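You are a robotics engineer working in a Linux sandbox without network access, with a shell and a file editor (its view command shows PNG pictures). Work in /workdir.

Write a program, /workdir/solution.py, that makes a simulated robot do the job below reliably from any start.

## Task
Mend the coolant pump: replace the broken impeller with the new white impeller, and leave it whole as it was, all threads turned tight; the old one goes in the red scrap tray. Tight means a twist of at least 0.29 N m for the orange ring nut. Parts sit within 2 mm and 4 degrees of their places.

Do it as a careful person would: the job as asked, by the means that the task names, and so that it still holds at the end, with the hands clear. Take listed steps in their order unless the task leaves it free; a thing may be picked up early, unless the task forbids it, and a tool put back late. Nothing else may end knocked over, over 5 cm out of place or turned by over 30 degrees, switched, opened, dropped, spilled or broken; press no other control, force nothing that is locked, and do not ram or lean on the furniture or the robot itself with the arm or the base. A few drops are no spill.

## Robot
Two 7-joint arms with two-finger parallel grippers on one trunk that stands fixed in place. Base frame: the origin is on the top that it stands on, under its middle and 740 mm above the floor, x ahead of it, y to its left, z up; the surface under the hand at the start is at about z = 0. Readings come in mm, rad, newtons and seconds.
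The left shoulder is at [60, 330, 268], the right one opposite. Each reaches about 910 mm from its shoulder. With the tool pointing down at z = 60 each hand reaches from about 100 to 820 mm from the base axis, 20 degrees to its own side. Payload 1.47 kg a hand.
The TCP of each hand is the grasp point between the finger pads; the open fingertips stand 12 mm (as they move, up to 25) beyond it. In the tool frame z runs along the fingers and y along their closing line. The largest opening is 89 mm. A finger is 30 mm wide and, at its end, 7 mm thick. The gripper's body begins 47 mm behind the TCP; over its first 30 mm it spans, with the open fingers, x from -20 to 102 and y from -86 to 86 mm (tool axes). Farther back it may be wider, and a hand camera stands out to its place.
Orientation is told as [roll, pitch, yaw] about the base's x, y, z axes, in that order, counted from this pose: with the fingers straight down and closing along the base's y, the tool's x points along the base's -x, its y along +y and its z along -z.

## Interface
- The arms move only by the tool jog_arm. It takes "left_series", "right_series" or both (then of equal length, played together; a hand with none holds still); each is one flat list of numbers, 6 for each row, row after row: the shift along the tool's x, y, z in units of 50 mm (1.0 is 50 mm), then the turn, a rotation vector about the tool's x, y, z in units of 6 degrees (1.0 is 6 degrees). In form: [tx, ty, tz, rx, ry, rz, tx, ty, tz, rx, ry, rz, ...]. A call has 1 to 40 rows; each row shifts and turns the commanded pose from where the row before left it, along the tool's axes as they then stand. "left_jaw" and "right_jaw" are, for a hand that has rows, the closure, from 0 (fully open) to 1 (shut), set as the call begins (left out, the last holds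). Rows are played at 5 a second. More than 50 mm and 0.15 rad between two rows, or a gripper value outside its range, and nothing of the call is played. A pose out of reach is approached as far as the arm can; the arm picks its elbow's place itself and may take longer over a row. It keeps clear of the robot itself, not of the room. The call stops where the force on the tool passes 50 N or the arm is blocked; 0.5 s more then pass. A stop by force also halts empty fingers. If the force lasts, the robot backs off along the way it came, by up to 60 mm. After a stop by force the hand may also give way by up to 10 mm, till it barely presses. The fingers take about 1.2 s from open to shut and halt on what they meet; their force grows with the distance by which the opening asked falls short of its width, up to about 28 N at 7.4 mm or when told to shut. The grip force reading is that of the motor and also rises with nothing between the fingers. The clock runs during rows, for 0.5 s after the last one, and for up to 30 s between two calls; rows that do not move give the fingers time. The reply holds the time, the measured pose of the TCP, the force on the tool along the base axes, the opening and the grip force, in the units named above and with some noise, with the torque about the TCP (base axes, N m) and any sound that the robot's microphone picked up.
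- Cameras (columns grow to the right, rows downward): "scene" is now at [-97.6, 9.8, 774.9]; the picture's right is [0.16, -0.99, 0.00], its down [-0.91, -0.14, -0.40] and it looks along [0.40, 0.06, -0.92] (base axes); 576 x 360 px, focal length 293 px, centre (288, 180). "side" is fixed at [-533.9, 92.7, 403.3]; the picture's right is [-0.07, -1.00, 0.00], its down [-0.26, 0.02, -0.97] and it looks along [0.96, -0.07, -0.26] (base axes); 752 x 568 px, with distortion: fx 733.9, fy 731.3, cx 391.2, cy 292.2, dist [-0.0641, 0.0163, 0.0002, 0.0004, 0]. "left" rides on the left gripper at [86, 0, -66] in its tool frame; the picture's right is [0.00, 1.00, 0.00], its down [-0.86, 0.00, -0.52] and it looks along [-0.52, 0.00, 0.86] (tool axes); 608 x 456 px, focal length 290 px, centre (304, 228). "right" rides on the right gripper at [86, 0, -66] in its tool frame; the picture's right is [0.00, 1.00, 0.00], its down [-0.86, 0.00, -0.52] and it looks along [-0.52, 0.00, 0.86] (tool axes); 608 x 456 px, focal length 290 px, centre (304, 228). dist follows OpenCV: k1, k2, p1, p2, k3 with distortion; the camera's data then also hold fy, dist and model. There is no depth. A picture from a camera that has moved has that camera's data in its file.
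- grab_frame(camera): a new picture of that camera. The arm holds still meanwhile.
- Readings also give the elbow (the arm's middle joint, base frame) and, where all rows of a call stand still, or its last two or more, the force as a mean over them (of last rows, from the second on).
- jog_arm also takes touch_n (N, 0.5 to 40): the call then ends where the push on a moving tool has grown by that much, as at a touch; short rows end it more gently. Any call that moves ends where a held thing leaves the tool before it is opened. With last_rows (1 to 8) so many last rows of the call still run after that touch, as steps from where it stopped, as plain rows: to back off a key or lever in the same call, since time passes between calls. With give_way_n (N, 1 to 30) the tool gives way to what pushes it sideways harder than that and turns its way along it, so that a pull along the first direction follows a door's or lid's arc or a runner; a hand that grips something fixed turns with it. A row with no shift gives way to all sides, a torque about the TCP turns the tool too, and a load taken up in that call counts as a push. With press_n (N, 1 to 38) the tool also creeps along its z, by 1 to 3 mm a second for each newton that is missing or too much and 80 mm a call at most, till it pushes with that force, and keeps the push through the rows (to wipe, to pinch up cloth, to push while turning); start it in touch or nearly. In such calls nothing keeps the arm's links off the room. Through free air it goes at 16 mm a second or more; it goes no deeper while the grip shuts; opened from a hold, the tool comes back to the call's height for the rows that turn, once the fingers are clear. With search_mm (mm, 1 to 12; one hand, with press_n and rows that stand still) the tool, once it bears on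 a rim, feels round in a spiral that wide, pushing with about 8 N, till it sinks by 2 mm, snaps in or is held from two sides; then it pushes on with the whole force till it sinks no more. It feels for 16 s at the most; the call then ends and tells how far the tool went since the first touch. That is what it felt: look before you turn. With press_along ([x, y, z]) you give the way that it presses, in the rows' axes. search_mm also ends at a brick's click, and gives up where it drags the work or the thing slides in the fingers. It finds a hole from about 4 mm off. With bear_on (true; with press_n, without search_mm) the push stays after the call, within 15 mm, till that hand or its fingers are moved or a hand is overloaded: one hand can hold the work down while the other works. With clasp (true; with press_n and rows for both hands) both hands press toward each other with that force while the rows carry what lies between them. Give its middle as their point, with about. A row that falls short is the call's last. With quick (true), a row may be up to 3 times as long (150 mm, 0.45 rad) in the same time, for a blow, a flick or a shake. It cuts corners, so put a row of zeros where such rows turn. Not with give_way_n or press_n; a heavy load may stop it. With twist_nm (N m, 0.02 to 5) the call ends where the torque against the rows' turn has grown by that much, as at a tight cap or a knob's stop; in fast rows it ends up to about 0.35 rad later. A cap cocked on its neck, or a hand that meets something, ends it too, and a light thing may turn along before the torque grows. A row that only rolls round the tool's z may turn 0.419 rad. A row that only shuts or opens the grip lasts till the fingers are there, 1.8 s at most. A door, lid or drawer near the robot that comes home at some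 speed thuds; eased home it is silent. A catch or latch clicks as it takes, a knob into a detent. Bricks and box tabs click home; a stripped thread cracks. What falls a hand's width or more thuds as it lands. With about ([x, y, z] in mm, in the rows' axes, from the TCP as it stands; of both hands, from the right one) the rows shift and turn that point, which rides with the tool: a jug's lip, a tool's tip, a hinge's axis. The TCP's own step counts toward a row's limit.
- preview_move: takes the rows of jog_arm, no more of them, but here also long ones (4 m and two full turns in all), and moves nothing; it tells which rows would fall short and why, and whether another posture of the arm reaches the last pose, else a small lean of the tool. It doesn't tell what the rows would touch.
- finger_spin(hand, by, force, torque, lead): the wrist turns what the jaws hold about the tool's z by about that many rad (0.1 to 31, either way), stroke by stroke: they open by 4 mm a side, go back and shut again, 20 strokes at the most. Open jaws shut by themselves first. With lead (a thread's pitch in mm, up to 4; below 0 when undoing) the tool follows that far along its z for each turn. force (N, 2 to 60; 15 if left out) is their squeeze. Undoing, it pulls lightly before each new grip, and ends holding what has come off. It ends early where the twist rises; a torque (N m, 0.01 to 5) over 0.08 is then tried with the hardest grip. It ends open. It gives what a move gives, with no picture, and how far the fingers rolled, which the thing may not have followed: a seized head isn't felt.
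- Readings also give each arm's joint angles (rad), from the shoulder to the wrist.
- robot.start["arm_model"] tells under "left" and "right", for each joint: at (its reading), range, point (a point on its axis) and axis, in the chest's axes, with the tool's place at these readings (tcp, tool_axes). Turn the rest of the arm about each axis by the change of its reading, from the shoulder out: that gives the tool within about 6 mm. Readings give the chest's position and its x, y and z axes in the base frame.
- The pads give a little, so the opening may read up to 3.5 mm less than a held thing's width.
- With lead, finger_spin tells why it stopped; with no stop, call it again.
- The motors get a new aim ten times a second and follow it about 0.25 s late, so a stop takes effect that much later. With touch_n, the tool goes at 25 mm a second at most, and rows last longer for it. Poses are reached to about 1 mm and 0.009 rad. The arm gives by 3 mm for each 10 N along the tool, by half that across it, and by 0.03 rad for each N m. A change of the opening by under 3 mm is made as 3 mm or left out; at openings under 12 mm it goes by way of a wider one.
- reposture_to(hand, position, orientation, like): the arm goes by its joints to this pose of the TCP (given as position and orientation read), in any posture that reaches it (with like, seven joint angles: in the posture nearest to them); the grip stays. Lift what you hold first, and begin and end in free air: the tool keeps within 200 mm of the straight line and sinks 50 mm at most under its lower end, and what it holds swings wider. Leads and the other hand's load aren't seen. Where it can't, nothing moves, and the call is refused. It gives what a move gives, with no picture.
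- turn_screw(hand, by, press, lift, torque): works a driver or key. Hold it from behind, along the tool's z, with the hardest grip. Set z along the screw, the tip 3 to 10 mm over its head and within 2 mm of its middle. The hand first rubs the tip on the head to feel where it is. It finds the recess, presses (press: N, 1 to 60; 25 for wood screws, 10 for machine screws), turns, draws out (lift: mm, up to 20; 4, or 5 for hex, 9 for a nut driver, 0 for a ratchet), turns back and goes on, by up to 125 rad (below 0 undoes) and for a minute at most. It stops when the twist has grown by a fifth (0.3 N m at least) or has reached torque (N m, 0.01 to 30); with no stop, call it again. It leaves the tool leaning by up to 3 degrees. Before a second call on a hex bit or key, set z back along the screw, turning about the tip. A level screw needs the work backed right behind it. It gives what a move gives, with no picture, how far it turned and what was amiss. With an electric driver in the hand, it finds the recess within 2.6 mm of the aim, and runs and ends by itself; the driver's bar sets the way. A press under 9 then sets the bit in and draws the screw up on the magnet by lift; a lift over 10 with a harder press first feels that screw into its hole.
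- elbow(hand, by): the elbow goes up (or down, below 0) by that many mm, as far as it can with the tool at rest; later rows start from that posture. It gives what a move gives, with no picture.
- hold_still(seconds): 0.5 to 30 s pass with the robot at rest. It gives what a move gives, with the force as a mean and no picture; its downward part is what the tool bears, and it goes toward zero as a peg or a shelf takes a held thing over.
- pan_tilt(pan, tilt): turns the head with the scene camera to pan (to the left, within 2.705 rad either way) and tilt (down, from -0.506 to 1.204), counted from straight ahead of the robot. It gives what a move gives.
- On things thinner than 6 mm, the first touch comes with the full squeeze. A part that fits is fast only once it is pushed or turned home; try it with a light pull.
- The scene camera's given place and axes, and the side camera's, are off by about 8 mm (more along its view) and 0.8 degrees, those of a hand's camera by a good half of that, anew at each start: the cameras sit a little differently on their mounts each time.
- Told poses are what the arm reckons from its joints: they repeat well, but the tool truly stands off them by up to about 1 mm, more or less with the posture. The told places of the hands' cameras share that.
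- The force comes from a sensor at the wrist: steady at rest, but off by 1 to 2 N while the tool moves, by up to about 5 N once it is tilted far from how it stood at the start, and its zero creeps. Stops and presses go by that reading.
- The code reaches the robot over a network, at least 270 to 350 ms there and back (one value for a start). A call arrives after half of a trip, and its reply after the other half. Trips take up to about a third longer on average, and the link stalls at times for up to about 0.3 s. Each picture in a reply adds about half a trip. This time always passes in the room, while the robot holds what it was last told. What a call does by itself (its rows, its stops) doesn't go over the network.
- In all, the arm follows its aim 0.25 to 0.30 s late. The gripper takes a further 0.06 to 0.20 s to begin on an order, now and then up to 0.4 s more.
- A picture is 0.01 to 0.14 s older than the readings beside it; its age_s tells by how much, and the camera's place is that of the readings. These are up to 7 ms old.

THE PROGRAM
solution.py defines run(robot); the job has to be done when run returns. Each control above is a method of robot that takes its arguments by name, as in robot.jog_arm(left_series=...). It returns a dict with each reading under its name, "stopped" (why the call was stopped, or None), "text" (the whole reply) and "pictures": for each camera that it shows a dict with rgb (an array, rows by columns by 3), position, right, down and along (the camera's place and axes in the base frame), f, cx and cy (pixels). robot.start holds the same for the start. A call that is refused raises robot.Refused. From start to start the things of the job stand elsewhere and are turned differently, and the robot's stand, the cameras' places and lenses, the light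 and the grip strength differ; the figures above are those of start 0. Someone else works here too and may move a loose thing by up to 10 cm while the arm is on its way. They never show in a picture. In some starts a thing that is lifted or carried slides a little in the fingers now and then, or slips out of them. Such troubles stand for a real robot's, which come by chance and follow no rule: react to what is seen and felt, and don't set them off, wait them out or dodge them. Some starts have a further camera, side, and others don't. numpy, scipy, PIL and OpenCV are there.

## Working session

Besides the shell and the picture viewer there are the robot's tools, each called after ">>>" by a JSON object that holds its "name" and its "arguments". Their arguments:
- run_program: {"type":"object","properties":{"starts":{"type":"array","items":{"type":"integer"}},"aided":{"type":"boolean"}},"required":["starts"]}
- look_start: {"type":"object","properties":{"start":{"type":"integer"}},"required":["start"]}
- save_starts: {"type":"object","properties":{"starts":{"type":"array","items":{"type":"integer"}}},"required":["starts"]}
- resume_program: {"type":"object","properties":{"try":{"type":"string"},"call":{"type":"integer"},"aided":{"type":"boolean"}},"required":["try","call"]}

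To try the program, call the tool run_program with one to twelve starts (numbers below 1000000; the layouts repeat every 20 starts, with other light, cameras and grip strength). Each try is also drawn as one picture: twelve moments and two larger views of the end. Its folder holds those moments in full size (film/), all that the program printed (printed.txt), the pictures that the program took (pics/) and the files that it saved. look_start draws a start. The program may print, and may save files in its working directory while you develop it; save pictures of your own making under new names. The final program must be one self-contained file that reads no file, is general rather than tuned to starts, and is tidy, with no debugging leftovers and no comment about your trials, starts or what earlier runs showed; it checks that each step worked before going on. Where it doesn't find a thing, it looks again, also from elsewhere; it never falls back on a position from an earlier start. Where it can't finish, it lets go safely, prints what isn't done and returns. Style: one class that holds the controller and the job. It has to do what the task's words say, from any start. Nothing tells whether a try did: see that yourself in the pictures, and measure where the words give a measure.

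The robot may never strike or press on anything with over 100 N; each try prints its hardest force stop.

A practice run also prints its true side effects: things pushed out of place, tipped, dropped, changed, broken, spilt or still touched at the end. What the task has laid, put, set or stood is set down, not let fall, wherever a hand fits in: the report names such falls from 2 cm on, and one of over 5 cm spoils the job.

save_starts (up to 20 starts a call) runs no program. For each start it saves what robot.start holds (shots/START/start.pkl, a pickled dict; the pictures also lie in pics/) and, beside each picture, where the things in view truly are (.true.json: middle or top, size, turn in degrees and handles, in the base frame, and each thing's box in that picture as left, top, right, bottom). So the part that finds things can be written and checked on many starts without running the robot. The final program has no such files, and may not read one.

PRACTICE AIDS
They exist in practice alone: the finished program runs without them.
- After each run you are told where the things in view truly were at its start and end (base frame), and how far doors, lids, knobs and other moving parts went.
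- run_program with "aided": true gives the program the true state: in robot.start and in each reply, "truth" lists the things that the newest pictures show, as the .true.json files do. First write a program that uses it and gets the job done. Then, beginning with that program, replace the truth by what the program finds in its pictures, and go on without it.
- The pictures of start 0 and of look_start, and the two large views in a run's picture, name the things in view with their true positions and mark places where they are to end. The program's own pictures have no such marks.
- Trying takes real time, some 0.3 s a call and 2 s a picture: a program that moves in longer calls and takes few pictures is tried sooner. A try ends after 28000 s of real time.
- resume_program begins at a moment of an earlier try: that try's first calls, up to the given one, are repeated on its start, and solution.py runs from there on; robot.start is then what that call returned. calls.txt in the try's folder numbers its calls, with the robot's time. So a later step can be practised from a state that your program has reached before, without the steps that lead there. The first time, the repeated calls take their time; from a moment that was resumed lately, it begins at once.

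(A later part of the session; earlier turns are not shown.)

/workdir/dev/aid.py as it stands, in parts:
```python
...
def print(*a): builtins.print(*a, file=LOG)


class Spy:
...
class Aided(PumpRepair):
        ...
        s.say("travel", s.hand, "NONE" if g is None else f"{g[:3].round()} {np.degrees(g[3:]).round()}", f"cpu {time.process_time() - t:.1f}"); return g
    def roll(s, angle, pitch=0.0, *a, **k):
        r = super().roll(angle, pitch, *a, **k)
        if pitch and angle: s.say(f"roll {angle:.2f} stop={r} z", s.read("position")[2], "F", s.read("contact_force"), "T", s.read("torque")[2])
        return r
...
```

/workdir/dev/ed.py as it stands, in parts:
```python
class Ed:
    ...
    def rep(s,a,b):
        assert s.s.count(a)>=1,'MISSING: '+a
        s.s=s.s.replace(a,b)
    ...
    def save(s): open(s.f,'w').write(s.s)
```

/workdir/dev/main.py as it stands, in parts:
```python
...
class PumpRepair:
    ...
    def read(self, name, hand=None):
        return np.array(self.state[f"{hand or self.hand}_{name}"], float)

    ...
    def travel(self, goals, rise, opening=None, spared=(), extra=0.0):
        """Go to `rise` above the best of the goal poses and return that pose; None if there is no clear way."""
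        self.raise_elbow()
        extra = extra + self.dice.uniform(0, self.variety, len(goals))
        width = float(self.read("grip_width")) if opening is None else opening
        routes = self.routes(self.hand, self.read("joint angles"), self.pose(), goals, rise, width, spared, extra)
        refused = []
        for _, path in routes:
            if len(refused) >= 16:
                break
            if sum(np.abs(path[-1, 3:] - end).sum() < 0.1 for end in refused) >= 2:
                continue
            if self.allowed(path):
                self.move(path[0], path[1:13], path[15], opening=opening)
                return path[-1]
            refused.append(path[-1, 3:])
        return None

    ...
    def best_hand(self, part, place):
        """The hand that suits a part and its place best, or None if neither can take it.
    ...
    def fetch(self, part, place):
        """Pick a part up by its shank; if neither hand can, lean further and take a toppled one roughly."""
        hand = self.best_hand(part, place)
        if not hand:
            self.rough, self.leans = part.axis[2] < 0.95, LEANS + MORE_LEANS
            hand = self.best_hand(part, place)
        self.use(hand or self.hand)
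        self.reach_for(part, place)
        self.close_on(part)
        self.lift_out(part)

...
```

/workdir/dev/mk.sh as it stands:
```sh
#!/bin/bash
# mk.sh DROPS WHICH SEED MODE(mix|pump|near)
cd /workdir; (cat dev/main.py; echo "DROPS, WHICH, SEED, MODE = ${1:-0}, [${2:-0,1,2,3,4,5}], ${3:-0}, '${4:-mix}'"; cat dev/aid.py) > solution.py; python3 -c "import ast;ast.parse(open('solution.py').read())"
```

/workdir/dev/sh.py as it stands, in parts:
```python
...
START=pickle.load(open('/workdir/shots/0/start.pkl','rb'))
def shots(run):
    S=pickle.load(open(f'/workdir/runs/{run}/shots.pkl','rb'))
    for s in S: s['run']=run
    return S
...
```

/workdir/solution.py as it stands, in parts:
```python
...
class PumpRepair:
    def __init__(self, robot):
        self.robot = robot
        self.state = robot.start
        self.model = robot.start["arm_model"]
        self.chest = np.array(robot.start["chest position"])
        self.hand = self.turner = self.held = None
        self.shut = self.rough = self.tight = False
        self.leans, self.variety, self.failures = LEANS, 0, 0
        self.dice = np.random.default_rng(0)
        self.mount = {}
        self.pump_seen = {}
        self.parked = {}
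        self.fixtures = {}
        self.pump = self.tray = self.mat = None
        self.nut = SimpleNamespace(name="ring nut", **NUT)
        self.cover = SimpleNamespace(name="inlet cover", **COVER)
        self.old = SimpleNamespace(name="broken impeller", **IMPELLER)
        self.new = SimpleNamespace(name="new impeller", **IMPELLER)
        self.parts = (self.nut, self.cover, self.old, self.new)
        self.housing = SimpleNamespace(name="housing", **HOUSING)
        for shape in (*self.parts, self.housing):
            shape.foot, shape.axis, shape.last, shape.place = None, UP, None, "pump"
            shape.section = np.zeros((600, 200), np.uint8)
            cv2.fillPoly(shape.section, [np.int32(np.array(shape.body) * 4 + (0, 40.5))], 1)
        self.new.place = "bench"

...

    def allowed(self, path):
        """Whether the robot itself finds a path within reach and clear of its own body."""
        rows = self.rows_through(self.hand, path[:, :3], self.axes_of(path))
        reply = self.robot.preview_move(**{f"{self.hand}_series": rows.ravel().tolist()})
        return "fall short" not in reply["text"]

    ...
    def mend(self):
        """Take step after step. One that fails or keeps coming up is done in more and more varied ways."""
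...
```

View /workdir/runs/032_start200/film.png

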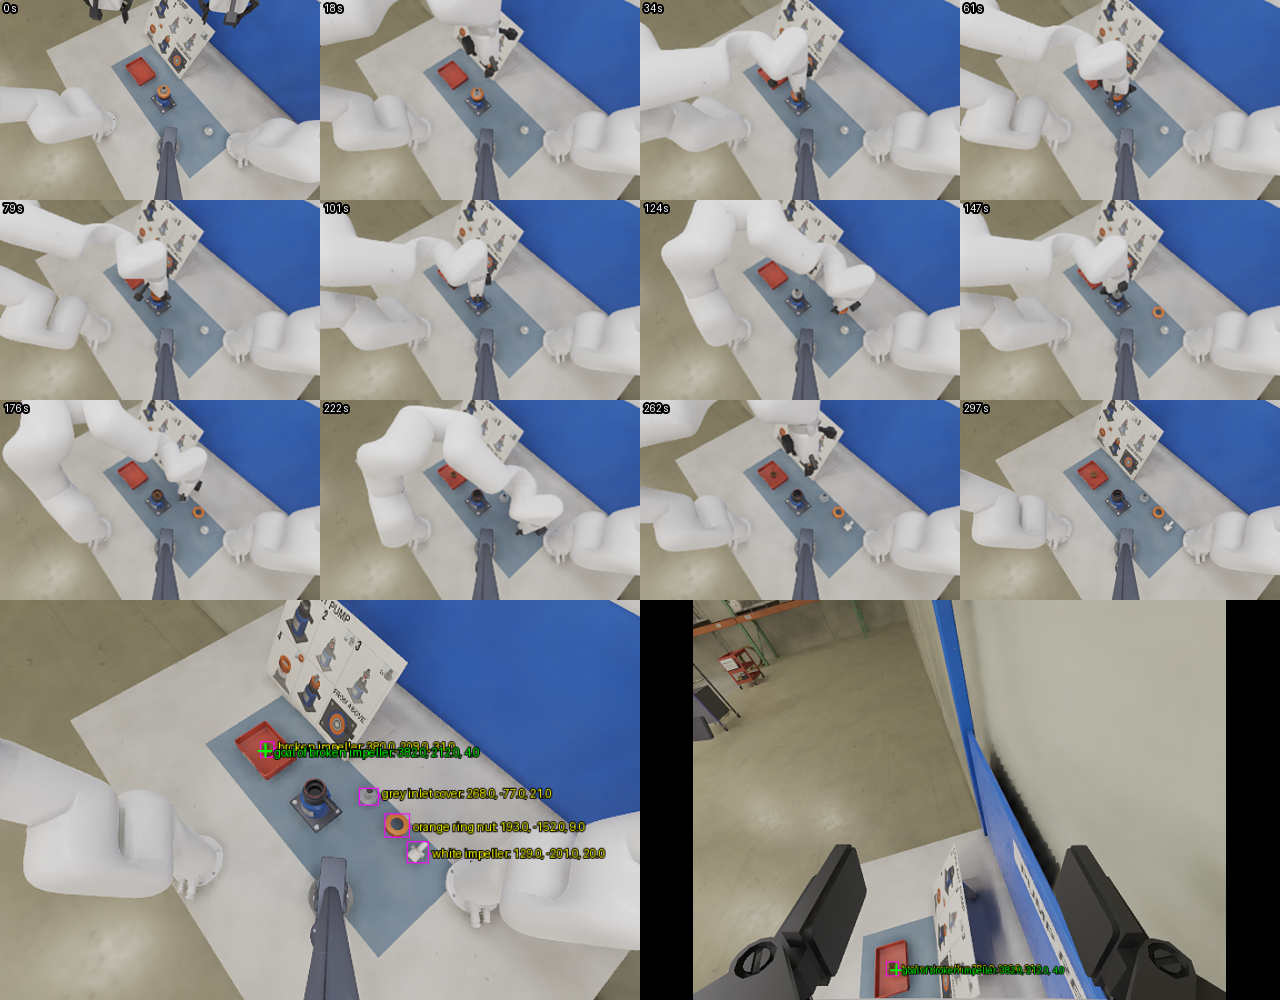

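```bash
cd /workdir; sed -n '138,240p' runs/032_start200/calls.txt | awk '{printf "%s:%s:%s ", $1,$2,substr($4,1,7)}'; echo; ls runs/032_start200/pics | tail -12; cat dev/sh.py; cat dev/t_fake.py | head -60
```

```text
138:250.3:preview 139:250.6:preview 140:251.0:preview 141:251.3:preview 142:251.6:preview 143:252.0:preview 144:252.3:preview 145:252.6:preview 146:253.0:preview 147:253.3:preview 148:253.6:preview 149:254.0:preview 150:254.3:preview 151:257.0:jog_arm 152:260.5:repostu 153:261.9:preview 154:262.3:preview 155:262.6:preview 156:263.0:preview 157:263.3:preview 158:263.6:preview 159:264.0:preview 160:264.3:preview 161:264.6:preview 162:265.0:preview 163:265.3:preview 164:265.7:preview 165:266.0:preview 166:266.4:preview 167:266.7:preview 168:267.1:preview 169:268.5:preview 170:268.8:preview 171:269.1:preview 172:269.5:preview 173:269.8:preview 174:270.1:preview 175:270.4:preview 176:270.8:preview 177:271.1:preview 178:271.4:preview 179:271.8:preview 180:272.1:preview 181:272.4:preview 182:272.8:preview 183:273.2:preview 184:273.5:preview 185:274.6:repostu 186:276.1:preview 187:276.4:preview 188:276.7:preview 189:277.0:preview 190:277.4:preview 191:277.7:preview 192:278.0:preview 193:278.4:preview 194:278.7:preview 195:279.0:preview 196:279.4:preview 197:279.7:preview 198:280.0:preview 199:280.4:preview 200:280.7:preview 201:281.0:preview 202:282.4:preview 203:282.8:preview 204:283.1:preview 205:283.5:preview 206:283.8:preview 207:284.1:preview 208:284.5:preview 209:284.9:preview 210:285.2:preview 211:285.5:preview 212:285.9:preview 213:286.2:preview 214:286.6:preview 215:286.9:preview 216:287.3:preview 217:287.6:preview 218:289.1:preview 219:289.4:preview 220:289.7:preview 221:290.1:preview 222:290.4:preview 223:290.8:preview 224:291.2:preview 225:291.6:preview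 226:291.9:preview 227:292.3:preview 228:292.6:preview 229:292.9:preview 230:293.3:preview 231:293.6:preview 232:293.9:preview 233:294.3:preview 234:296.7:repostu 
133_left.json
133_left.png
141_left.json
141_left.png
144_left.json
144_left.png
148_left.json
148_left.png
159_left.json
159_left.png
162_left.json
162_left.png
import sys,pickle,glob,cv2,numpy as np,importlib.util
from types import SimpleNamespace
np.set_printoptions(precision=2,suppress=True,linewidth=200)
sp=importlib.util.spec_from_file_location('main','/workdir/dev/main.py'); M=importlib.util.module_from_spec(sp); sp.loader.exec_module(M)
TRUE={"ring nut":"orange ring nut","inlet cover":"grey inlet cover","broken impeller":"broken impeller","new impeller":"white impeller"}
START=pickle.load(open('/workdir/shots/0/start.pkl','rb'))
def shots(run):
    S=pickle.load(open(f'/workdir/runs/{run}/shots.pkl','rb'))
    for s in S: s['run']=run
    return S
def job_for(s,mount=None):
    j=M.PumpRepair(SimpleNamespace(start=START)); j.state=s['state']; j.mount=dict(mount or s['mount']); j.pump=s['pump']; j.housing.foot=s['pump']
    if s['camera']!='scene': j.hand=s['camera']
    if 'world' in s: vars(j).update(pickle.loads(s['world']))
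    for p in j.parts:
        p.foot,p.axis,p.place=s['parts'][p.name]
        if s['held'] and s['held'][0]==p.name: j.held=p; p.in_hand=s['held'][1]; p.steady=True
    pic=dict(s['picture']); pic['rgb']=cv2.imdecode(pic['rgb'],1)
    return j,j.develop(pic,s['camera'])
def crop(v,c,r,Z=480,g=.8):
    s=Z/2/r
    return cv2.warpAffine((255*(v.rgb[:,:,::-1]/255.)**g).astype(np.uint8),np.array([[s,0,Z/2-s*c[0]],[0,s,Z/2-s*c[1]]]),(Z,Z),flags=cv2.INTER_CUBIC),(lambda u:tuple(np.round((u-c)*s+Z/2).astype(int).tolist()))
def sheet(L,cols=4,out='/tmp/b.png'):
    L=list(L)
    while len(L)%cols: L.append(np.zeros_like(L[0]))
    cv2.imwrite(out,np.vstack([np.hstack(L[i:i+cols]) for i in range(0,len(L),cols)]))
def label(im,t): return cv2.putText(im,t,(4,16),0,.5,(0,255,255),1)
def overlay(j,v,shape,foot,axis,Z=480,dots=True,margin=1.25):
    mid=foot+axis*getattr(shape,'height',220)/2; r=v.f*max(getattr(shape,'height',50)/2,getattr(shape,'radius',25))*margin*1.15/((mid-v.eye)@v.axes[:,2])
    im,f=crop(v,j.project(v,mid),r,Z)
    if dots:
        P,_=j.outline(shape,foot,axis,v.eye); ok=j.in_sight(P,v.eye,[(shape,foot,axis),*j.solids(shape)])
        for u in j.project(v,P[ok]): cv2.circle(im,f(u),1,(0,255,0),-1)
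    return im
import sys,time; sys.path.insert(0,'/workdir/dev')
from t_scene import *
from scipy.spatial.transform import Rotation as Rot
class Fake:
    class Refused(Exception): pass
    def __init__(s,i):
        s.start=pickle.load(open(f'/workdir/shots/{i}/start.pkl','rb')); s.q={h:np.array(s.start[h+'_joint angles']) for h in main.HANDS}; s.w={h:89. for h in main.HANDS}; s.t=0; s.turned=0; s.tq=0
    def reply(s,stopped=None):
        r=dict(stopped=stopped,text='',time=s.t)
        for h in main.HANDS:
            p,R,_,_=s.j.chain(h,s.q[h][None]); r[h+'_position']=p[0]; r[h+'_orientation']=Rot.from_matrix(R[0]*(-1,1,-1)).as_euler('xyz'); r[h+'_joint angles']=s.q[h]; r[h+'_grip_width']=s.w[h]; r[h+'_torque']=[0,0,s.tq]
        return r
    def jog_arm(s,**k):
        for h in main.HANDS:
            if h+'_series' not in k: continue
            h0=h; rows=np.reshape(k[h+'_series'],(-1,6)); assert len(rows)<=40
            assert np.linalg.norm(rows[:,:3],axis=1).max()<=1 and np.linalg.norm(rows[:,3:5],axis=1).max()*.1047<=.15
            p,R,_,_=s.j.chain(h,s.q[h][None]); p=p[0];R=R[0];P=[];A=[]
            for r in rows: p=p+R@r[:3]*50; R=R@Rot.from_rotvec(r[3:]*np.radians(6)).as_matrix(); P.append(p);A.append(R)
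            Q=s.j.follow(h,s.q[h],np.array([P]),np.array([A]))[0]; s.q[h]=Q[-1]
            lo,hi=np.array(s.j.model[h]['range']).T
            if (Q<lo).any() or (Q>hi).any(): print('   LIMIT',h,Q[-1].round(2).tolist())
            if h+'_jaw' in k: s.w[h]=max(89*(1-k[h+'_jaw']),s.width if k[h+'_jaw']==1 else 0)
        s.t+=len(rows)*.2+.9
        if 'twist_nm' in k:
            s.turned+=rows[:,5].sum()*.1047
            if s.turned>18.8: return s.reply('asked')
        s.j.state=s.reply()
        if 'touch_n' in k and s.j.held and k['touch_n']==3 and s.j.ground(s.j.held,*s.j.load())[2]<s.j.target[2]-3:
            s.q[h0]=s.j.follow(h0,s.q[h0],(s.j.chain(h0,s.q[h0][None])[0]+(0,0,8))[None],s.j.chain(h0,s.q[h0][None])[1][None])[0,0]; return s.reply('asked')
        return s.reply()
    def hold_still(s,seconds): s.tq+=.1; return s.reply()
    def elbow(s,hand,by):
        q=s.q[hand]; p0,R0,pts,ax=s.j.chain(hand,q[None]); z0=pts[0,3,2]
        for i in range(200):
            p,R,pts,ax=s.j.chain(hand,q[None]); J=np.c_[np.cross(ax[0],p[0]-pts[0])/1000,ax[0]].T; n=np.linalg.svd(J)[2][-1]
            dz=s.j.chain(hand,(q+n*.02)[None])[2][0,3,2]-pts[0,3,2]
            if abs(dz)<.1 or pts[0,3,2]-z0>by: break
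            q=s.j.follow(hand,q+n*.02*np.sign(dz),p0[None],R0[None])[0,0]
        print('E',round(by),round(pts[0,3,2]-z0),end=' | '); s.q[hand]=q; return s.reply()
    def reposture_to(s,hand,like,**k): s.q[hand]=np.array(like); return s.reply()
    def preview_move(s,**k): return dict(text='')
    def pan_tilt(s,**k): return s.reply()
    def finger_spin(s,**k): return s.reply()
    def grab_frame(s,camera): return s.start
class Job(main.PumpRepair):
    def photo(s,c=None): return super().photo(c) if c else None
    def read_bench(s,v):
        ok=super().read_bench(v); s.shift_scene(np.r_[s.T['orange ring nut']['centre'][:2],0]-s.pump); s.new.foot=np.r_[s.imp,0.]
        a=np.radians(s.T['orange ring nut']['yaw']); s.tray=s.pump-220*np.array([np.cos(a),np.sin(a),0]); pass
        return ok
    def calibrate(s): s.mount[s.hand]=np.zeros(6); s.pump_seen[s.hand]=s.pump
    def spot(s,v,p):
        if p is s.nut and s.robot.turned>18.8: p.foot=s.pump+111*main.UP
        return True
    def look_for(s,p): pass
    def measure_load(s,*v): pass
    def find_tray(s,v): return v is None or super().find_tray(v)
    def carry(s,*p): r=super().carry(*p); s.target=r[0]; return r
    def close_on(s,p): s.robot.width=p.width; super().close_on(p)
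```

```bash
cd /workdir && bash dev/mk.sh 0 0 5 mix && tail -12 dev/aid.py
```

```text
        super().put(place)


def run(robot):
    job = Aided(Spy(robot))
    try:
        job.mend()
        builtins.print("done" if job.tight else "NOT DONE", round(job.robot.t))
    except Exception:
        print(traceback.format_exc()[-1200:]); builtins.print("CRASH", traceback.format_exc().split("\n")[-2])
    finally:
        pickle.dump(job.shots, open("shots.pkl", "wb")); print("cpu", time.process_time())
```

>>> {"name": "run_program", "arguments": {"starts": [200], "aided": true}}

```text
start 200: the program ran to its end; ended at 518 s after 306 calls; force stops 0; side effects: none; picture: runs/033_start200/film.png
truly, at the start (base frame, mm): white impeller middle [103.0, -179.0, 27.0], turned -156.0 degrees; grey inlet cover middle [226.0, 57.0, 135.0], turned -135.0 degrees; orange ring nut middle [226.0, 57.0, 120.0], turned -135.0 degrees; red scrap tray top [382.0, 212.0, 4.0], turned -135.0 degrees; red scrap tray middle [382.0, 212.0, 15.0], turned -135.0 degrees; leaflet middle [591.0, 56.0, 133.0], turned -139.0 degrees
truly, at the end (base frame, mm): white impeller middle [226.0, 56.0, 111.0], turned -146.0 degrees; grey inlet cover middle [227.0, 57.0, 135.0], turned -134.0 degrees; orange ring nut middle [226.0, 57.0, 120.0], turned -140.0 degrees; broken impeller middle [380.0, 212.0, 31.0], turned -133.0 degrees; red scrap tray top [382.0, 212.0, 4.0], turned -135.0 degrees
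done 518
```

```bash
cd /workdir && d=$(ls -d runs/* | tail -1); echo $d; grep -n "slipped" $d/log.txt | head -3; awk '/bring the new impeller/{f=1} f' $d/log.txt | cut -c1-230 | head -48
```

```text
runs/033_start200
50:Mishap: the new impeller slipped out of the fingers.
#114 t=208 == STEP bring the new impeller to the pump
#116 t=216 travel left [ 104. -178.   63.] [-142.    0.] cpu 0.8
#117 t=216 spot new impeller [0.74] mid [ 104. -178.   27.] tilt 0/0 err [ 0.8  0.6 -0.3]
#120 t=220 spot new impeller [0.77] mid [ 104. -178.   27.] tilt 0/0 err [ 0.6  0.6 -0.2]
#122 t=224 closed new impeller 12.8 [-0.03  0.   62.9 ] F [-0.2 -0.2  0. ]
   #126 jog_arm: heard: thud / stopped in row 7 (left hand): the held thing left the tool; the commanded pose is now the measured one
Mishap: the new impeller slipped out of the fingers.
#127 t=232 == STEP find the new impeller
#129 t=234 travel left [106. -57. 280.] [-142.    0.] cpu 0.2
#130 t=234 scan new impeller [0.6, 0.67] mid [ 114. -191.   27.] tilt 0/0 err [-1.6  0.1 -0.4]
#132 t=240 travel left [ 114. -114.  170.] [-142.    0.] cpu 0.3
#133 t=240 scan new impeller [0.73] mid [ 115. -191.   27.] tilt 0/0 err [-0.9 -0.2 -0.4]
#133 t=240 == STEP bring the new impeller to the pump
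#135 t=249 travel left [ 115. -191.   63.] [-142.    0.] cpu 0.7
#136 t=249 spot new impeller [0.73] mid [ 116. -191.   27.] tilt 0/0 err [ 0.1 -0.  -0.3]
#139 t=253 spot new impeller [0.73] mid [ 116. -191.   27.] tilt 0/0 err [ 0.3 -0.1 -0.3]
#141 t=257 closed new impeller 12.8 [-0.62  0.   63.25] F [ 0.1 -0.1  0.1]
#145 t=264 travel left [226.  57. 147.] [-142.    1.] cpu 0.1
#148 t=267 load new impeller [0.76, 0.75, 0.75] slid [ 0.1 -0.1 -0. ] mid [226.  56. 167.] tilt 0/0 err [0.4 0.1 0.9]
#152 t=276 lowered high 0.4 F [0.2 0.4 1. ]
#155 t=280 spot new impeller [0.56] mid [226.  57. 111.] tilt 0/0 err [0.4 0.9 0. ]
#155 t=280 == STEP bring the inlet cover to the pump
#157 t=288 travel left [272. -76.  39.] [-202.    0.] cpu 0.8
#158 t=288 spot inlet cover [0.93] mid [272. -76.  21.] tilt 0/0 err [ 0.1 -0.1 -0.4]
#161 t=293 spot inlet cover [0.79] mid [272. -76.  21.] tilt 0/0 err [ 0.1 -0.2 -0.3]
#163 t=297 closed inlet cover 22.4 [-0.28  0.   38.83] F [-0.4  0.   0.4]
#167 t=304 travel left [227.  57. 153.] [159.   0.] cpu 0.1
#170 t=306 load inlet cover [0.83, 0.83, 0.84] slid [-0.6  0.2  0.2] mid [227.  56. 178.] tilt 0/0 err [-0.4 -0.6  0.2]
#174 t=315 lowered high 0.1 F [-0.4 -0.3  0.7]
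#177 t=319 spot inlet cover [0.82] mid [227.  57. 135.] tilt 0/0 err [-0.2  0.4 -0.4]
#177 t=319 == STEP bring the ring nut to the pump
#179 t=325 travel left [ 197. -151.   26.] [159.   0.] cpu 0.9
#180 t=325 spot ring nut [0.96] mid [ 196. -150.    9.] tilt 0/0 err [ 0.4  0.6 -0.2]
#183 t=331 spot ring nut [0.93] mid [ 197. -151.    9.] tilt 0/0 err [0.6 0.3 0.1]
#185 t=335 closed ring nut 56.8 [-0.05 -0.   25.91] F [ 0.2 -0.2  0.1]
#189 t=342 travel left [227.  57. 143.] [159.  -0.] cpu 0.1
#192 t=344 load ring nut [0.89, 0.89, 0.89] slid [-0.4  0.1 -0.1] mid [226.  57. 184.] tilt 0/0 err [-0.8  0.1 -1.1]
#196 t=353 lowered high -0.5 F [-0.4 -0.4  0.5]
#199 t=357 spot ring nut [0.88] mid [227.  57. 126.] tilt 0/0 err [ 0.6 -0.4 -0. ]
#199 t=357 == STEP screw the ring nut tight
#201 t=360 travel left [227.  57. 143.] [159.   0.] cpu 0.1
#202 t=360 spot ring nut [0.88] mid [227.  57. 126.] tilt 0/0 err [ 0.6 -0.5  0. ]
#205 t=365 spot ring nut [0.86] mid [227.  57. 126.] tilt 0/0 err [ 0.7 -0.4  0.1]
#213 t=379 roll -5.60 stop=False z 140.3 F [2.6 0.7 0.5] T 0.01
#220 t=395 roll -5.60 stop=False z 138.8 F [0.2 0.5 3.6] T 0.03
#227 t=410 roll -5.38 stop=False z 136.6 F [ 1.2 -3.9  0.2] T -0.05
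#228 t=412 roll -0.22 stop=False z 136.5 F [ 0.  -1.8  0.2] T -0.03
   #235 jog_arm: stopped in row 23 (left hand): the torque grew by the amount asked; the commanded pose is now the measured one
```

```bash
cd /workdir && sed -n '114,138p' runs/032_start200/calls.txt | awk '{printf "%s:%s:%s ", $1,$2,substr($4,1,7)}'; echo; cat > /tmp/st.py <<'E'
import sys; sys.path.insert(0,'/workdir/dev')
from sh import *
import base64,zlib
S=shots('033_start200'); s=[x for x in S if x['n']==130][0]
blob=dict(world=s['world'],mount=s['mount'],pump=s['pump'],parts=s['parts'],camera=s['camera'],model=None)
open('/tmp/blob.txt','w').write(base64.b64encode(zlib.compress(pickle.dumps(blob))).decode())
print(s['parts'], len(open('/tmp/blob.txt').read()))
print(START['arm_model']['right']['point'][0], START['arm_model']['left']['point'][0])
E
python3 /tmp/st.py; grep -h "preview_move" runs/02[0-4]_*/log.txt | sed -E 's/#[0-9]+ //; s/[-0-9.]+/N/g' | cut -c1-170 | sort | uniq -c | sort -rn | head -12
```

```text
114:208.8:grab_fr 115:212.0:preview 116:217.6:jog_arm 117:217.9:grab_fr 118:219.2:jog_arm 119:221.7:jog_arm 120:222.0:grab_fr 121:223.3:jog_arm 122:225.2:jog_arm 123:226.9:jog_arm 124:228.6:jog_arm 125:230.5:jog_arm 126:230.8:preview 127:231.9:jog_arm 128:232.5:preview 129:235.6:jog_arm 130:236.0:grab_fr 131:239.9:preview 132:242.3:jog_arm 133:242.6:grab_fr 134:249.0:preview 135:249.3:preview 136:249.7:preview 137:250.0:preview 138:250.3:preview 
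{'ring nut': (array([ 196.61, -150.57,    0.18]), array([ 0., -0.,  1.]), 'bench'), 'inlet cover': (array([272.05, -76.06,   0.05]), array([0., 0., 1.]), 'bench'), 'broken impeller': (array([380.09, 211.93,   3.58]), array([0., 0., 1.]), 'tray'), 'new impeller': (None, array([0., 0., 1.]), 'astray')} 2316
[60.0, -330.0, 0.0] [60.0, 330.0, 0.0]
    114    preview_move: right hand would fall short: row N (row N: the arm would meet the robot's body; short by N mm and N rad; another posture of the arm reaches the last pose
     34    preview_move: right hand would fall short: row N, N (row N: the arm would meet the robot's body; short by N mm and N rad; another posture of the arm reaches the last p
     33    preview_move: right hand would fall short: row N (row N: the arm would meet the robot's body; short by N mm and N rad; no clear posture reaches the last pose from here
      6    preview_move: right hand would fall short: row N, N, N (row N: the arm would meet the robot's body; short by N mm and N rad; another posture of the arm reaches the las
      6    preview_move: left hand would fall short: row N, N, N (row N: the arm would meet the robot's body; short by N mm and N rad; no clear posture reaches the last pose from
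      4    preview_move: left hand would fall short: row N, N, N, N (row N: the arm would meet the other arm; short by N mm and N rad; no clear posture reaches the last pose from
      2    preview_move: right hand would fall short: row N, N, N, N (row N: the arm would meet the robot's body; short by N mm and N rad; another posture of the arm reaches the 
      2    preview_move: left hand would fall short: row N, N, N, N (row N: the arm would meet the robot's body; short by N mm and N rad; no clear posture reaches the last pose f
      1    preview_move: right hand would fall short: row N, N, N, N, N, N, N, N, N, N, N, N, N, N, N, N, N, N (row N: the arm would meet the robot's body; short by N mm and N ra
      1    preview_move: right hand would fall short: row N, N, N, N, N (row N: the arm would meet the robot's body; short by N mm and N rad; another posture of the arm reaches t
      1    preview_move: left hand would fall short: row N, N, N (row N: the arm would meet the robot's body; short by N mm and N rad; another posture of the arm reaches the last
      1    preview_move: left hand would fall short: row N, N, N (row N: the arm would meet the other arm; short by N mm and N rad; no clear posture reaches the last pose from he
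```

```bash
cd /workdir && cat > dev/mkres.py <<'E'
# mkres.py RUN SHOT_N [name=lastx,lasty,lastz] : practice program that takes up the job from a logged state
import sys; sys.path.insert(0,'/workdir/dev')
from sh import *
import base64,zlib,subprocess
S=shots(sys.argv[1]); s=[x for x in S if x['n']==int(sys.argv[2])][0]
blob=dict(world=s['world'],mount=s['mount'],pump=s['pump'],parts=s['parts'],camera=s['camera'],model=START['arm_model'],chest=START['chest position'],
          last={a.split('=')[0].replace('_',' '):np.array(eval(a.split('=')[1]),float) for a in sys.argv[3:]})
subprocess.run(['bash','/workdir/dev/mk.sh','0','0','5','mix'])
open('/workdir/solution.py','a').write(f'''

BLOB = "{base64.b64encode(zlib.compress(pickle.dumps(blob))).decode()}"
def run(robot):
    import base64, zlib
    b = pickle.loads(zlib.decompress(base64.b64decode(BLOB)))
    spy = Spy(robot); spy.start = {{"arm_model": b["model"], "chest position": b["chest"], **robot.start}}
    job = Aided(spy); job.rng = None; job.when = []
    vars(job).update(pickle.loads(b["world"])); job.mount, job.pump, job.hand = b["mount"], b["pump"], b["camera"]; job.housing.foot = job.pump
    for p in job.parts:
        p.foot, p.axis, p.place = b["parts"][p.name]
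        if p.name in b["last"]: p.foot, p.last, p.place = None, b["last"][p.name], "astray"
    try:
        job.mend(); builtins.print("done" if job.tight else "NOT DONE", round(job.robot.t))
    except Exception:
        print(traceback.format_exc()[-1200:]); builtins.print("CRASH", traceback.format_exc().split("\\n")[-2])
    finally:
        pickle.dump(job.shots, open("shots.pkl", "wb"))
''')
E
python3 - <<'E'
import re
s=open('/workdir/dev/aid.py').read()
if 'def allowed' not in s:
    s=s.replace("    def roll(s, angle","    def allowed(s, path):\n        ok = super().allowed(path)\n        if not ok: print('      refused goal', path[-1, :3].round(), np.degrees(path[-1, 3:]).round(), len(path))\n        return ok\n    def roll(s, angle",1)
    open('/workdir/dev/aid.py','w').write(s)
E
python3 dev/mkres.py 033_start200 130 new_impeller=115,-190,30
```

```text
(no output)
```

>>> {"name": "resume_program", "arguments": {"try": "032_start200", "call": 133, "aided": true}}

```text
start 200: the program ran to its end; ended at 312 s after 123 calls; force stops 0; side effects: none; picture: runs/034_start200/film.png
truly, at the start (base frame, mm): white impeller middle [103.0, -179.0, 27.0], turned -156.0 degrees; grey inlet cover middle [226.0, 57.0, 135.0], turned -135.0 degrees; orange ring nut middle [226.0, 57.0, 120.0], turned -135.0 degrees; red scrap tray top [382.0, 212.0, 4.0], turned -135.0 degrees; red scrap tray middle [382.0, 212.0, 15.0], turned -135.0 degrees; leaflet middle [591.0, 56.0, 133.0], turned -139.0 degrees
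truly, at the end (base frame, mm): white impeller middle [129.0, -201.0, 20.0], turned -135.0 degrees; grey inlet cover middle [268.0, -77.0, 21.0], turned -105.0 degrees; orange ring nut middle [193.0, -152.0, 9.0], turned -134.0 degrees; broken impeller middle [380.0, 208.0, 31.0], turned -135.0 degrees; red scrap tray top [382.0, 212.0, 4.0], turned -135.0 degrees
NOT DONE 312
```

```bash
cd /workdir && d=$(ls -d runs/* | tail -1); echo $d; cut -c1-250 $d/log.txt | sed 's/preview_move: left hand would fall short: //' | head -28
```

```text
runs/034_start200
#0 t=0 == STEP find the new impeller
#2 t=246 travel left [ 232. -183.  280.] [-141.    0.] cpu 0.3
#3 t=246 scan new impeller [0.56, 0.56] mid [ 128. -201.   20.] tilt 75/75 err [-1.  -0.1  0.1]
#5 t=252 travel left [ 128. -125.  170.] [-140.    0.] cpu 0.3
#6 t=252 scan new impeller [0.65, 0.65] mid [ 128. -202.   20.] tilt 75/75 err [-0.6 -0.7  0.1]
#6 t=252 == STEP bring the new impeller to the pump
   #7 row 14, 15, 16, 17, 18 (row 14: the arm would meet the robot's body; short by 5.0 mm and 0.0 rad; no clear posture reaches the last pose from here; it does with the tool tu
      refused goal [ 152. -222.   32.] [-401.   43.] 18
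   #8 row 15, 16, 17, 18 (row 15: the arm would meet the robot's body; short by 6.0 mm and 0.0 rad; no clear posture reaches the last pose from here; it does with the tool turned
      refused goal [ 152. -222.   32.] [-401.   43.] 18
   #9 row 13, 14, 15, 16, 17, 18 (row 13: the arm would meet the other arm; short by 2.0 mm and 0.07 rad; no clear posture reaches the last pose from here; it does with the tool 
      refused goal [ 151. -222.   35.] [-401.   34.] 18
   #10 row 14, 15, 16, 17, 18 (row 14: the arm would meet the other arm; short by 16.0 mm and 0.0 rad; no clear posture reaches the last pose from here; it does with the tool turn
      refused goal [ 151. -222.   35.] [-401.   34.] 18
   #11 row 13, 14, 15, 16, 17, 18 (row 13: the arm would meet the other arm; short by 10.0 mm and 0.122 rad; no clear posture reaches the last pose from here; it does with the too
      refused goal [ 149. -220.   40.] [-221.  -26.] 18
   #12 row 13, 17, 18 (row 13: the arm would meet the other arm; short by 8.0 mm and 0.122 rad; no clear posture reaches the last pose from here; it does with the tool turned by [
      refused goal [ 149. -220.   40.] [-221.  -26.] 18
   #13 row 13, 14, 15, 16, 17, 18 (row 13: the arm would meet the other arm; short by 4.0 mm and 0.157 rad; no clear posture reaches the last pose from here; it does with the tool
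      refused goal [ 149. -220.   40.] [-401.   26.] 18
   #14 row 13, 14, 15, 16, 17, 18 (row 13: the arm would meet the other arm; short by 3.0 mm and 0.14 rad; no clear posture reaches the last pose from here; it does with the tool 
      refused goal [ 149. -220.   40.] [-401.   26.] 18
   #15 row 12, 13, 14, 15, 16, 17, 18 (row 12: the arm would meet the other arm; short by 6.0 mm and 0.07 rad; no clear posture reaches the last pose from here; it does with the t
      refused goal [ 148. -219.   42.] [-221.  -17.] 18
   #16 row 12, 13 (row 12: the arm would meet the other arm; short by 7.0 mm and 0.105 rad; no clear posture reaches the last pose from here; it does with the tool turned by [-0.2
      refused goal [ 148. -219.   42.] [-221.  -17.] 18
   #17 row 12, 13, 14, 15, 16, 17, 18 (row 12: the arm would meet the other arm; short by 9.0 mm and 0.122 rad; no clear posture reaches the last pose from here; it does with the 
      refused goal [ 143. -215.   46.] [-221.    0.] 18
```

```bash
cd /workdir && cat dev/ed.py && python3 - <<'E'
import sys; sys.path.insert(0,'/workdir/dev')
from ed import Ed
e=Ed('/workdir/dev/main.py')
e.rep('''        """Pick a part up by its shank; if neither hand can, lean further and take a toppled one roughly."""
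        hand = self.best_hand(part, place)
        if not hand:
''','''        """Pick a part up by its shank.

        If neither hand can, or at every other try once it keeps failing, lean further and take a toppled one roughly.
        """
        hand = self.best_hand(part, place)
        if not hand or self.failures in (2, 4, 6):
''')
e.save()
E
python3 dev/mkres.py 033_start200 130 new_impeller=115,-190,30
```

```text
class Ed:
    def __init__(s,f='/workdir/dev/main.py'): s.f=f; s.s=open(f).read()
    def rep(s,a,b):
        assert s.s.count(a)>=1,'MISSING: '+a
        s.s=s.s.replace(a,b)
    def cut(s,a,b,new):
        i=s.s.index(a); j=s.s.index(b,i); s.s=s.s[:i]+new+s.s[j:]
    def save(s): open(s.f,'w').write(s.s)
```

>>> {"name": "resume_program", "arguments": {"try": "032_start200", "call": 133, "aided": true}}

```text
start 200: the program ran to its end; ended at 785 s after 333 calls; force stops 0; side effects: none; picture: runs/035_start200/film.png
truly, at the start (base frame, mm): white impeller middle [103.0, -179.0, 27.0], turned -156.0 degrees; grey inlet cover middle [226.0, 57.0, 135.0], turned -135.0 degrees; orange ring nut middle [226.0, 57.0, 120.0], turned -135.0 degrees; red scrap tray top [382.0, 212.0, 4.0], turned -135.0 degrees; red scrap tray middle [382.0, 212.0, 15.0], turned -135.0 degrees; leaflet middle [591.0, 56.0, 133.0], turned -139.0 degrees
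truly, at the end (base frame, mm): white impeller middle [226.0, 57.0, 111.0], turned -163.0 degrees; grey inlet cover middle [227.0, 56.0, 135.0], turned -103.0 degrees; orange ring nut middle [226.0, 57.0, 120.0], turned -153.0 degrees; broken impeller middle [380.0, 208.0, 31.0], turned -135.0 degrees; red scrap tray top [382.0, 212.0, 4.0], turned -135.0 degrees
done 785
```

```bash
cd /workdir && d=$(ls -d runs/* | tail -1); echo $d; grep -v "would fall short" $d/log.txt | awk '/refused goal/{n++; next} {if(n) print "   (" n " refused)"; n=0; print}' | cut -c1-170 | head -50
```

```text
runs/035_start200
#0 t=0 == STEP find the new impeller
#2 t=246 travel left [ 232. -183.  280.] [-141.    0.] cpu 0.3
#3 t=246 scan new impeller [0.55, 0.55] mid [ 128. -201.   20.] tilt 75/75 err [-1.1 -0.1  0.2]
#5 t=253 travel left [ 128. -125.  170.] [-141.    0.] cpu 0.3
#6 t=253 scan new impeller [0.64, 0.64] mid [ 128. -201.   20.] tilt 75/75 err [-0.6 -0.2 -0. ]
#6 t=253 == STEP bring the new impeller to the pump
   (16 refused)
#22 t=253 travel left NONE cpu 0.3
Mishap: there is no clear way to the new impeller.
#22 t=253 == STEP bring the new impeller to the pump
   (16 refused)
#38 t=253 travel left NONE cpu 0.3
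Mishap: there is no clear way to the new impeller.
#38 t=253 == STEP bring the new impeller to the pump
   #41 reposture_to t=277.8 left p=[240.0, 35.0, 340.8]
#41 t=278 best hand left ROUGH
   (15 refused)
#58 t=293 travel left [ 120. -194.   32.] [138.  22.] cpu 1.7
#59 t=293 spot new impeller [0.75] mid [ 129. -201.   20.] tilt 75/75 err [ 0.3 -0.1 -0.3]
#62 t=298 spot new impeller [0.78] mid [ 129. -202.   20.] tilt 75/75 err [ 0.2 -0.6  0.1]
#64 t=303 closed new impeller 38.1 [-21.15   0.11  11.99] F [-0.1 -0.1  0.6]
   #68 jog_arm: stopped in row 8 (left hand): the held thing left the tool; the commanded pose is now the measured one
Mishap: the new impeller slipped out of the fingers.
#69 t=319 == STEP find the new impeller
#71 t=324 travel left [ 106. -153.  280.] [215.   0.] cpu 0.2
#72 t=324 scan new impeller [0.8] mid [ 105. -193.   27.] tilt 0/0 err [-0.4  0.6 -0.5]
#74 t=330 travel left [ 181. -193.  170.] [-145.    0.] cpu 0.2
#75 t=330 scan new impeller [0.62] mid [ 105. -193.   27.] tilt 0/0 err [-0.2  1.  -0.3]
#75 t=330 == STEP bring the new impeller to the pump
#75 t=330 best hand right 
   #78 reposture_to t=348.5 left p=[474.9, 210.3, 871.4]
   #79 reposture_to t=351.1 right p=[196.3, -12.7, 341.0]
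#81 t=354 travel right [226.  57. 215.] [-113.    0.] cpu 0.2
#91 t=365 mount [-1.29  2.59 -3.08] [2.86 4.64 2.99] pump [226.43  56.81   0.  ] [193.0, -152.0, 9.0]
#93 t=377 travel right [ 107. -188.   67.] [-114.  -37.] cpu 1.9
#94 t=377 spot new impeller [0.7] mid [ 104. -194.   26.] tilt 0/0 err [-1.2 -0.3 -0.8]
#97 t=381 spot new impeller [0.71] mid [ 104. -195.   26.] tilt 0/0 err [-1.3 -0.6 -0.6]
#99 t=385 closed new impeller 12.8 [36.7  0.  56.2] F [-0.2 -0.4  0.4]
#103 t=392 travel right [227.  61. 151.] [-114.  -37.] cpu 0.1
#106 t=394 load new impeller [0.7, 0.7, 0.7] slid [-0.   0.2 -0.1] mid [226.  56. 167.] tilt 0/0 err [-1.  -1.6  0.6]
   #111 jog_arm: the right tool went since the first touch: [-0.5, -0.7, -16.8] / stopped in row 2 (right hand): it sank and bears again, or is held from two sides; the c
#111 t=406 lowered high 0.7 F [ 0.3 -0.5  1.1]
#114 t=409 spot new impeller [0.45, 0.41] mid [225.  57. 111.] tilt 0/0 err [-1.1 -0.1  0. ]
#114 t=409 == STEP bring the inlet cover to the pump
#116 t=419 travel right [272. -76.  39.] [-114.    0.] cpu 1.3
#117 t=419 spot inlet cover [0.9] mid [267. -77.  21.] tilt 0/0 err [-0.9 -0.2 -0.3]
#120 t=425 spot inlet cover [0.8] mid [267. -78.  21.] tilt 0/0 err [-1.2 -0.6 -0.4]
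#122 t=428 closed inlet cover 22.4 [ 0.04 -0.   38.42] F [-0.3  0.   0.9]
   #126 jog_arm: heard: thud / stopped in row 11 (right hand): the held thing left the tool; the commanded pose is now the measured one
Mishap: the inlet cover slipped out of the fingers.
```

```bash
cd /workdir && python3 - <<'E'
import sys; sys.path.insert(0,'/workdir/dev')
from ed import Ed
e=Ed('/workdir/dev/main.py')
e.rep("if len(refused) >= 16:","if len(refused) >= 48:")
e.save()
E
bash dev/mk.sh 0 0 5 mix; cat dev/rep.sh
```

```text
#!/bin/bash
# rep.sh RUN : mishaps and oddities per start
for d in /workdir/runs/$1_start*; do echo "--- $(basename $d) $(grep -c '== STEP' $d/log.txt) steps $(tail -1 $d/log.txt | cut -c1-8)"; grep -h "Mishap\|FAILED\|on pump\|INJECTED\|REFUSED\|NONE\|first touch\|Could not\|Error${2:+\|$2}" $d/log.txt | cut -c1-${W:-150} | head -${N:-12}; done
```

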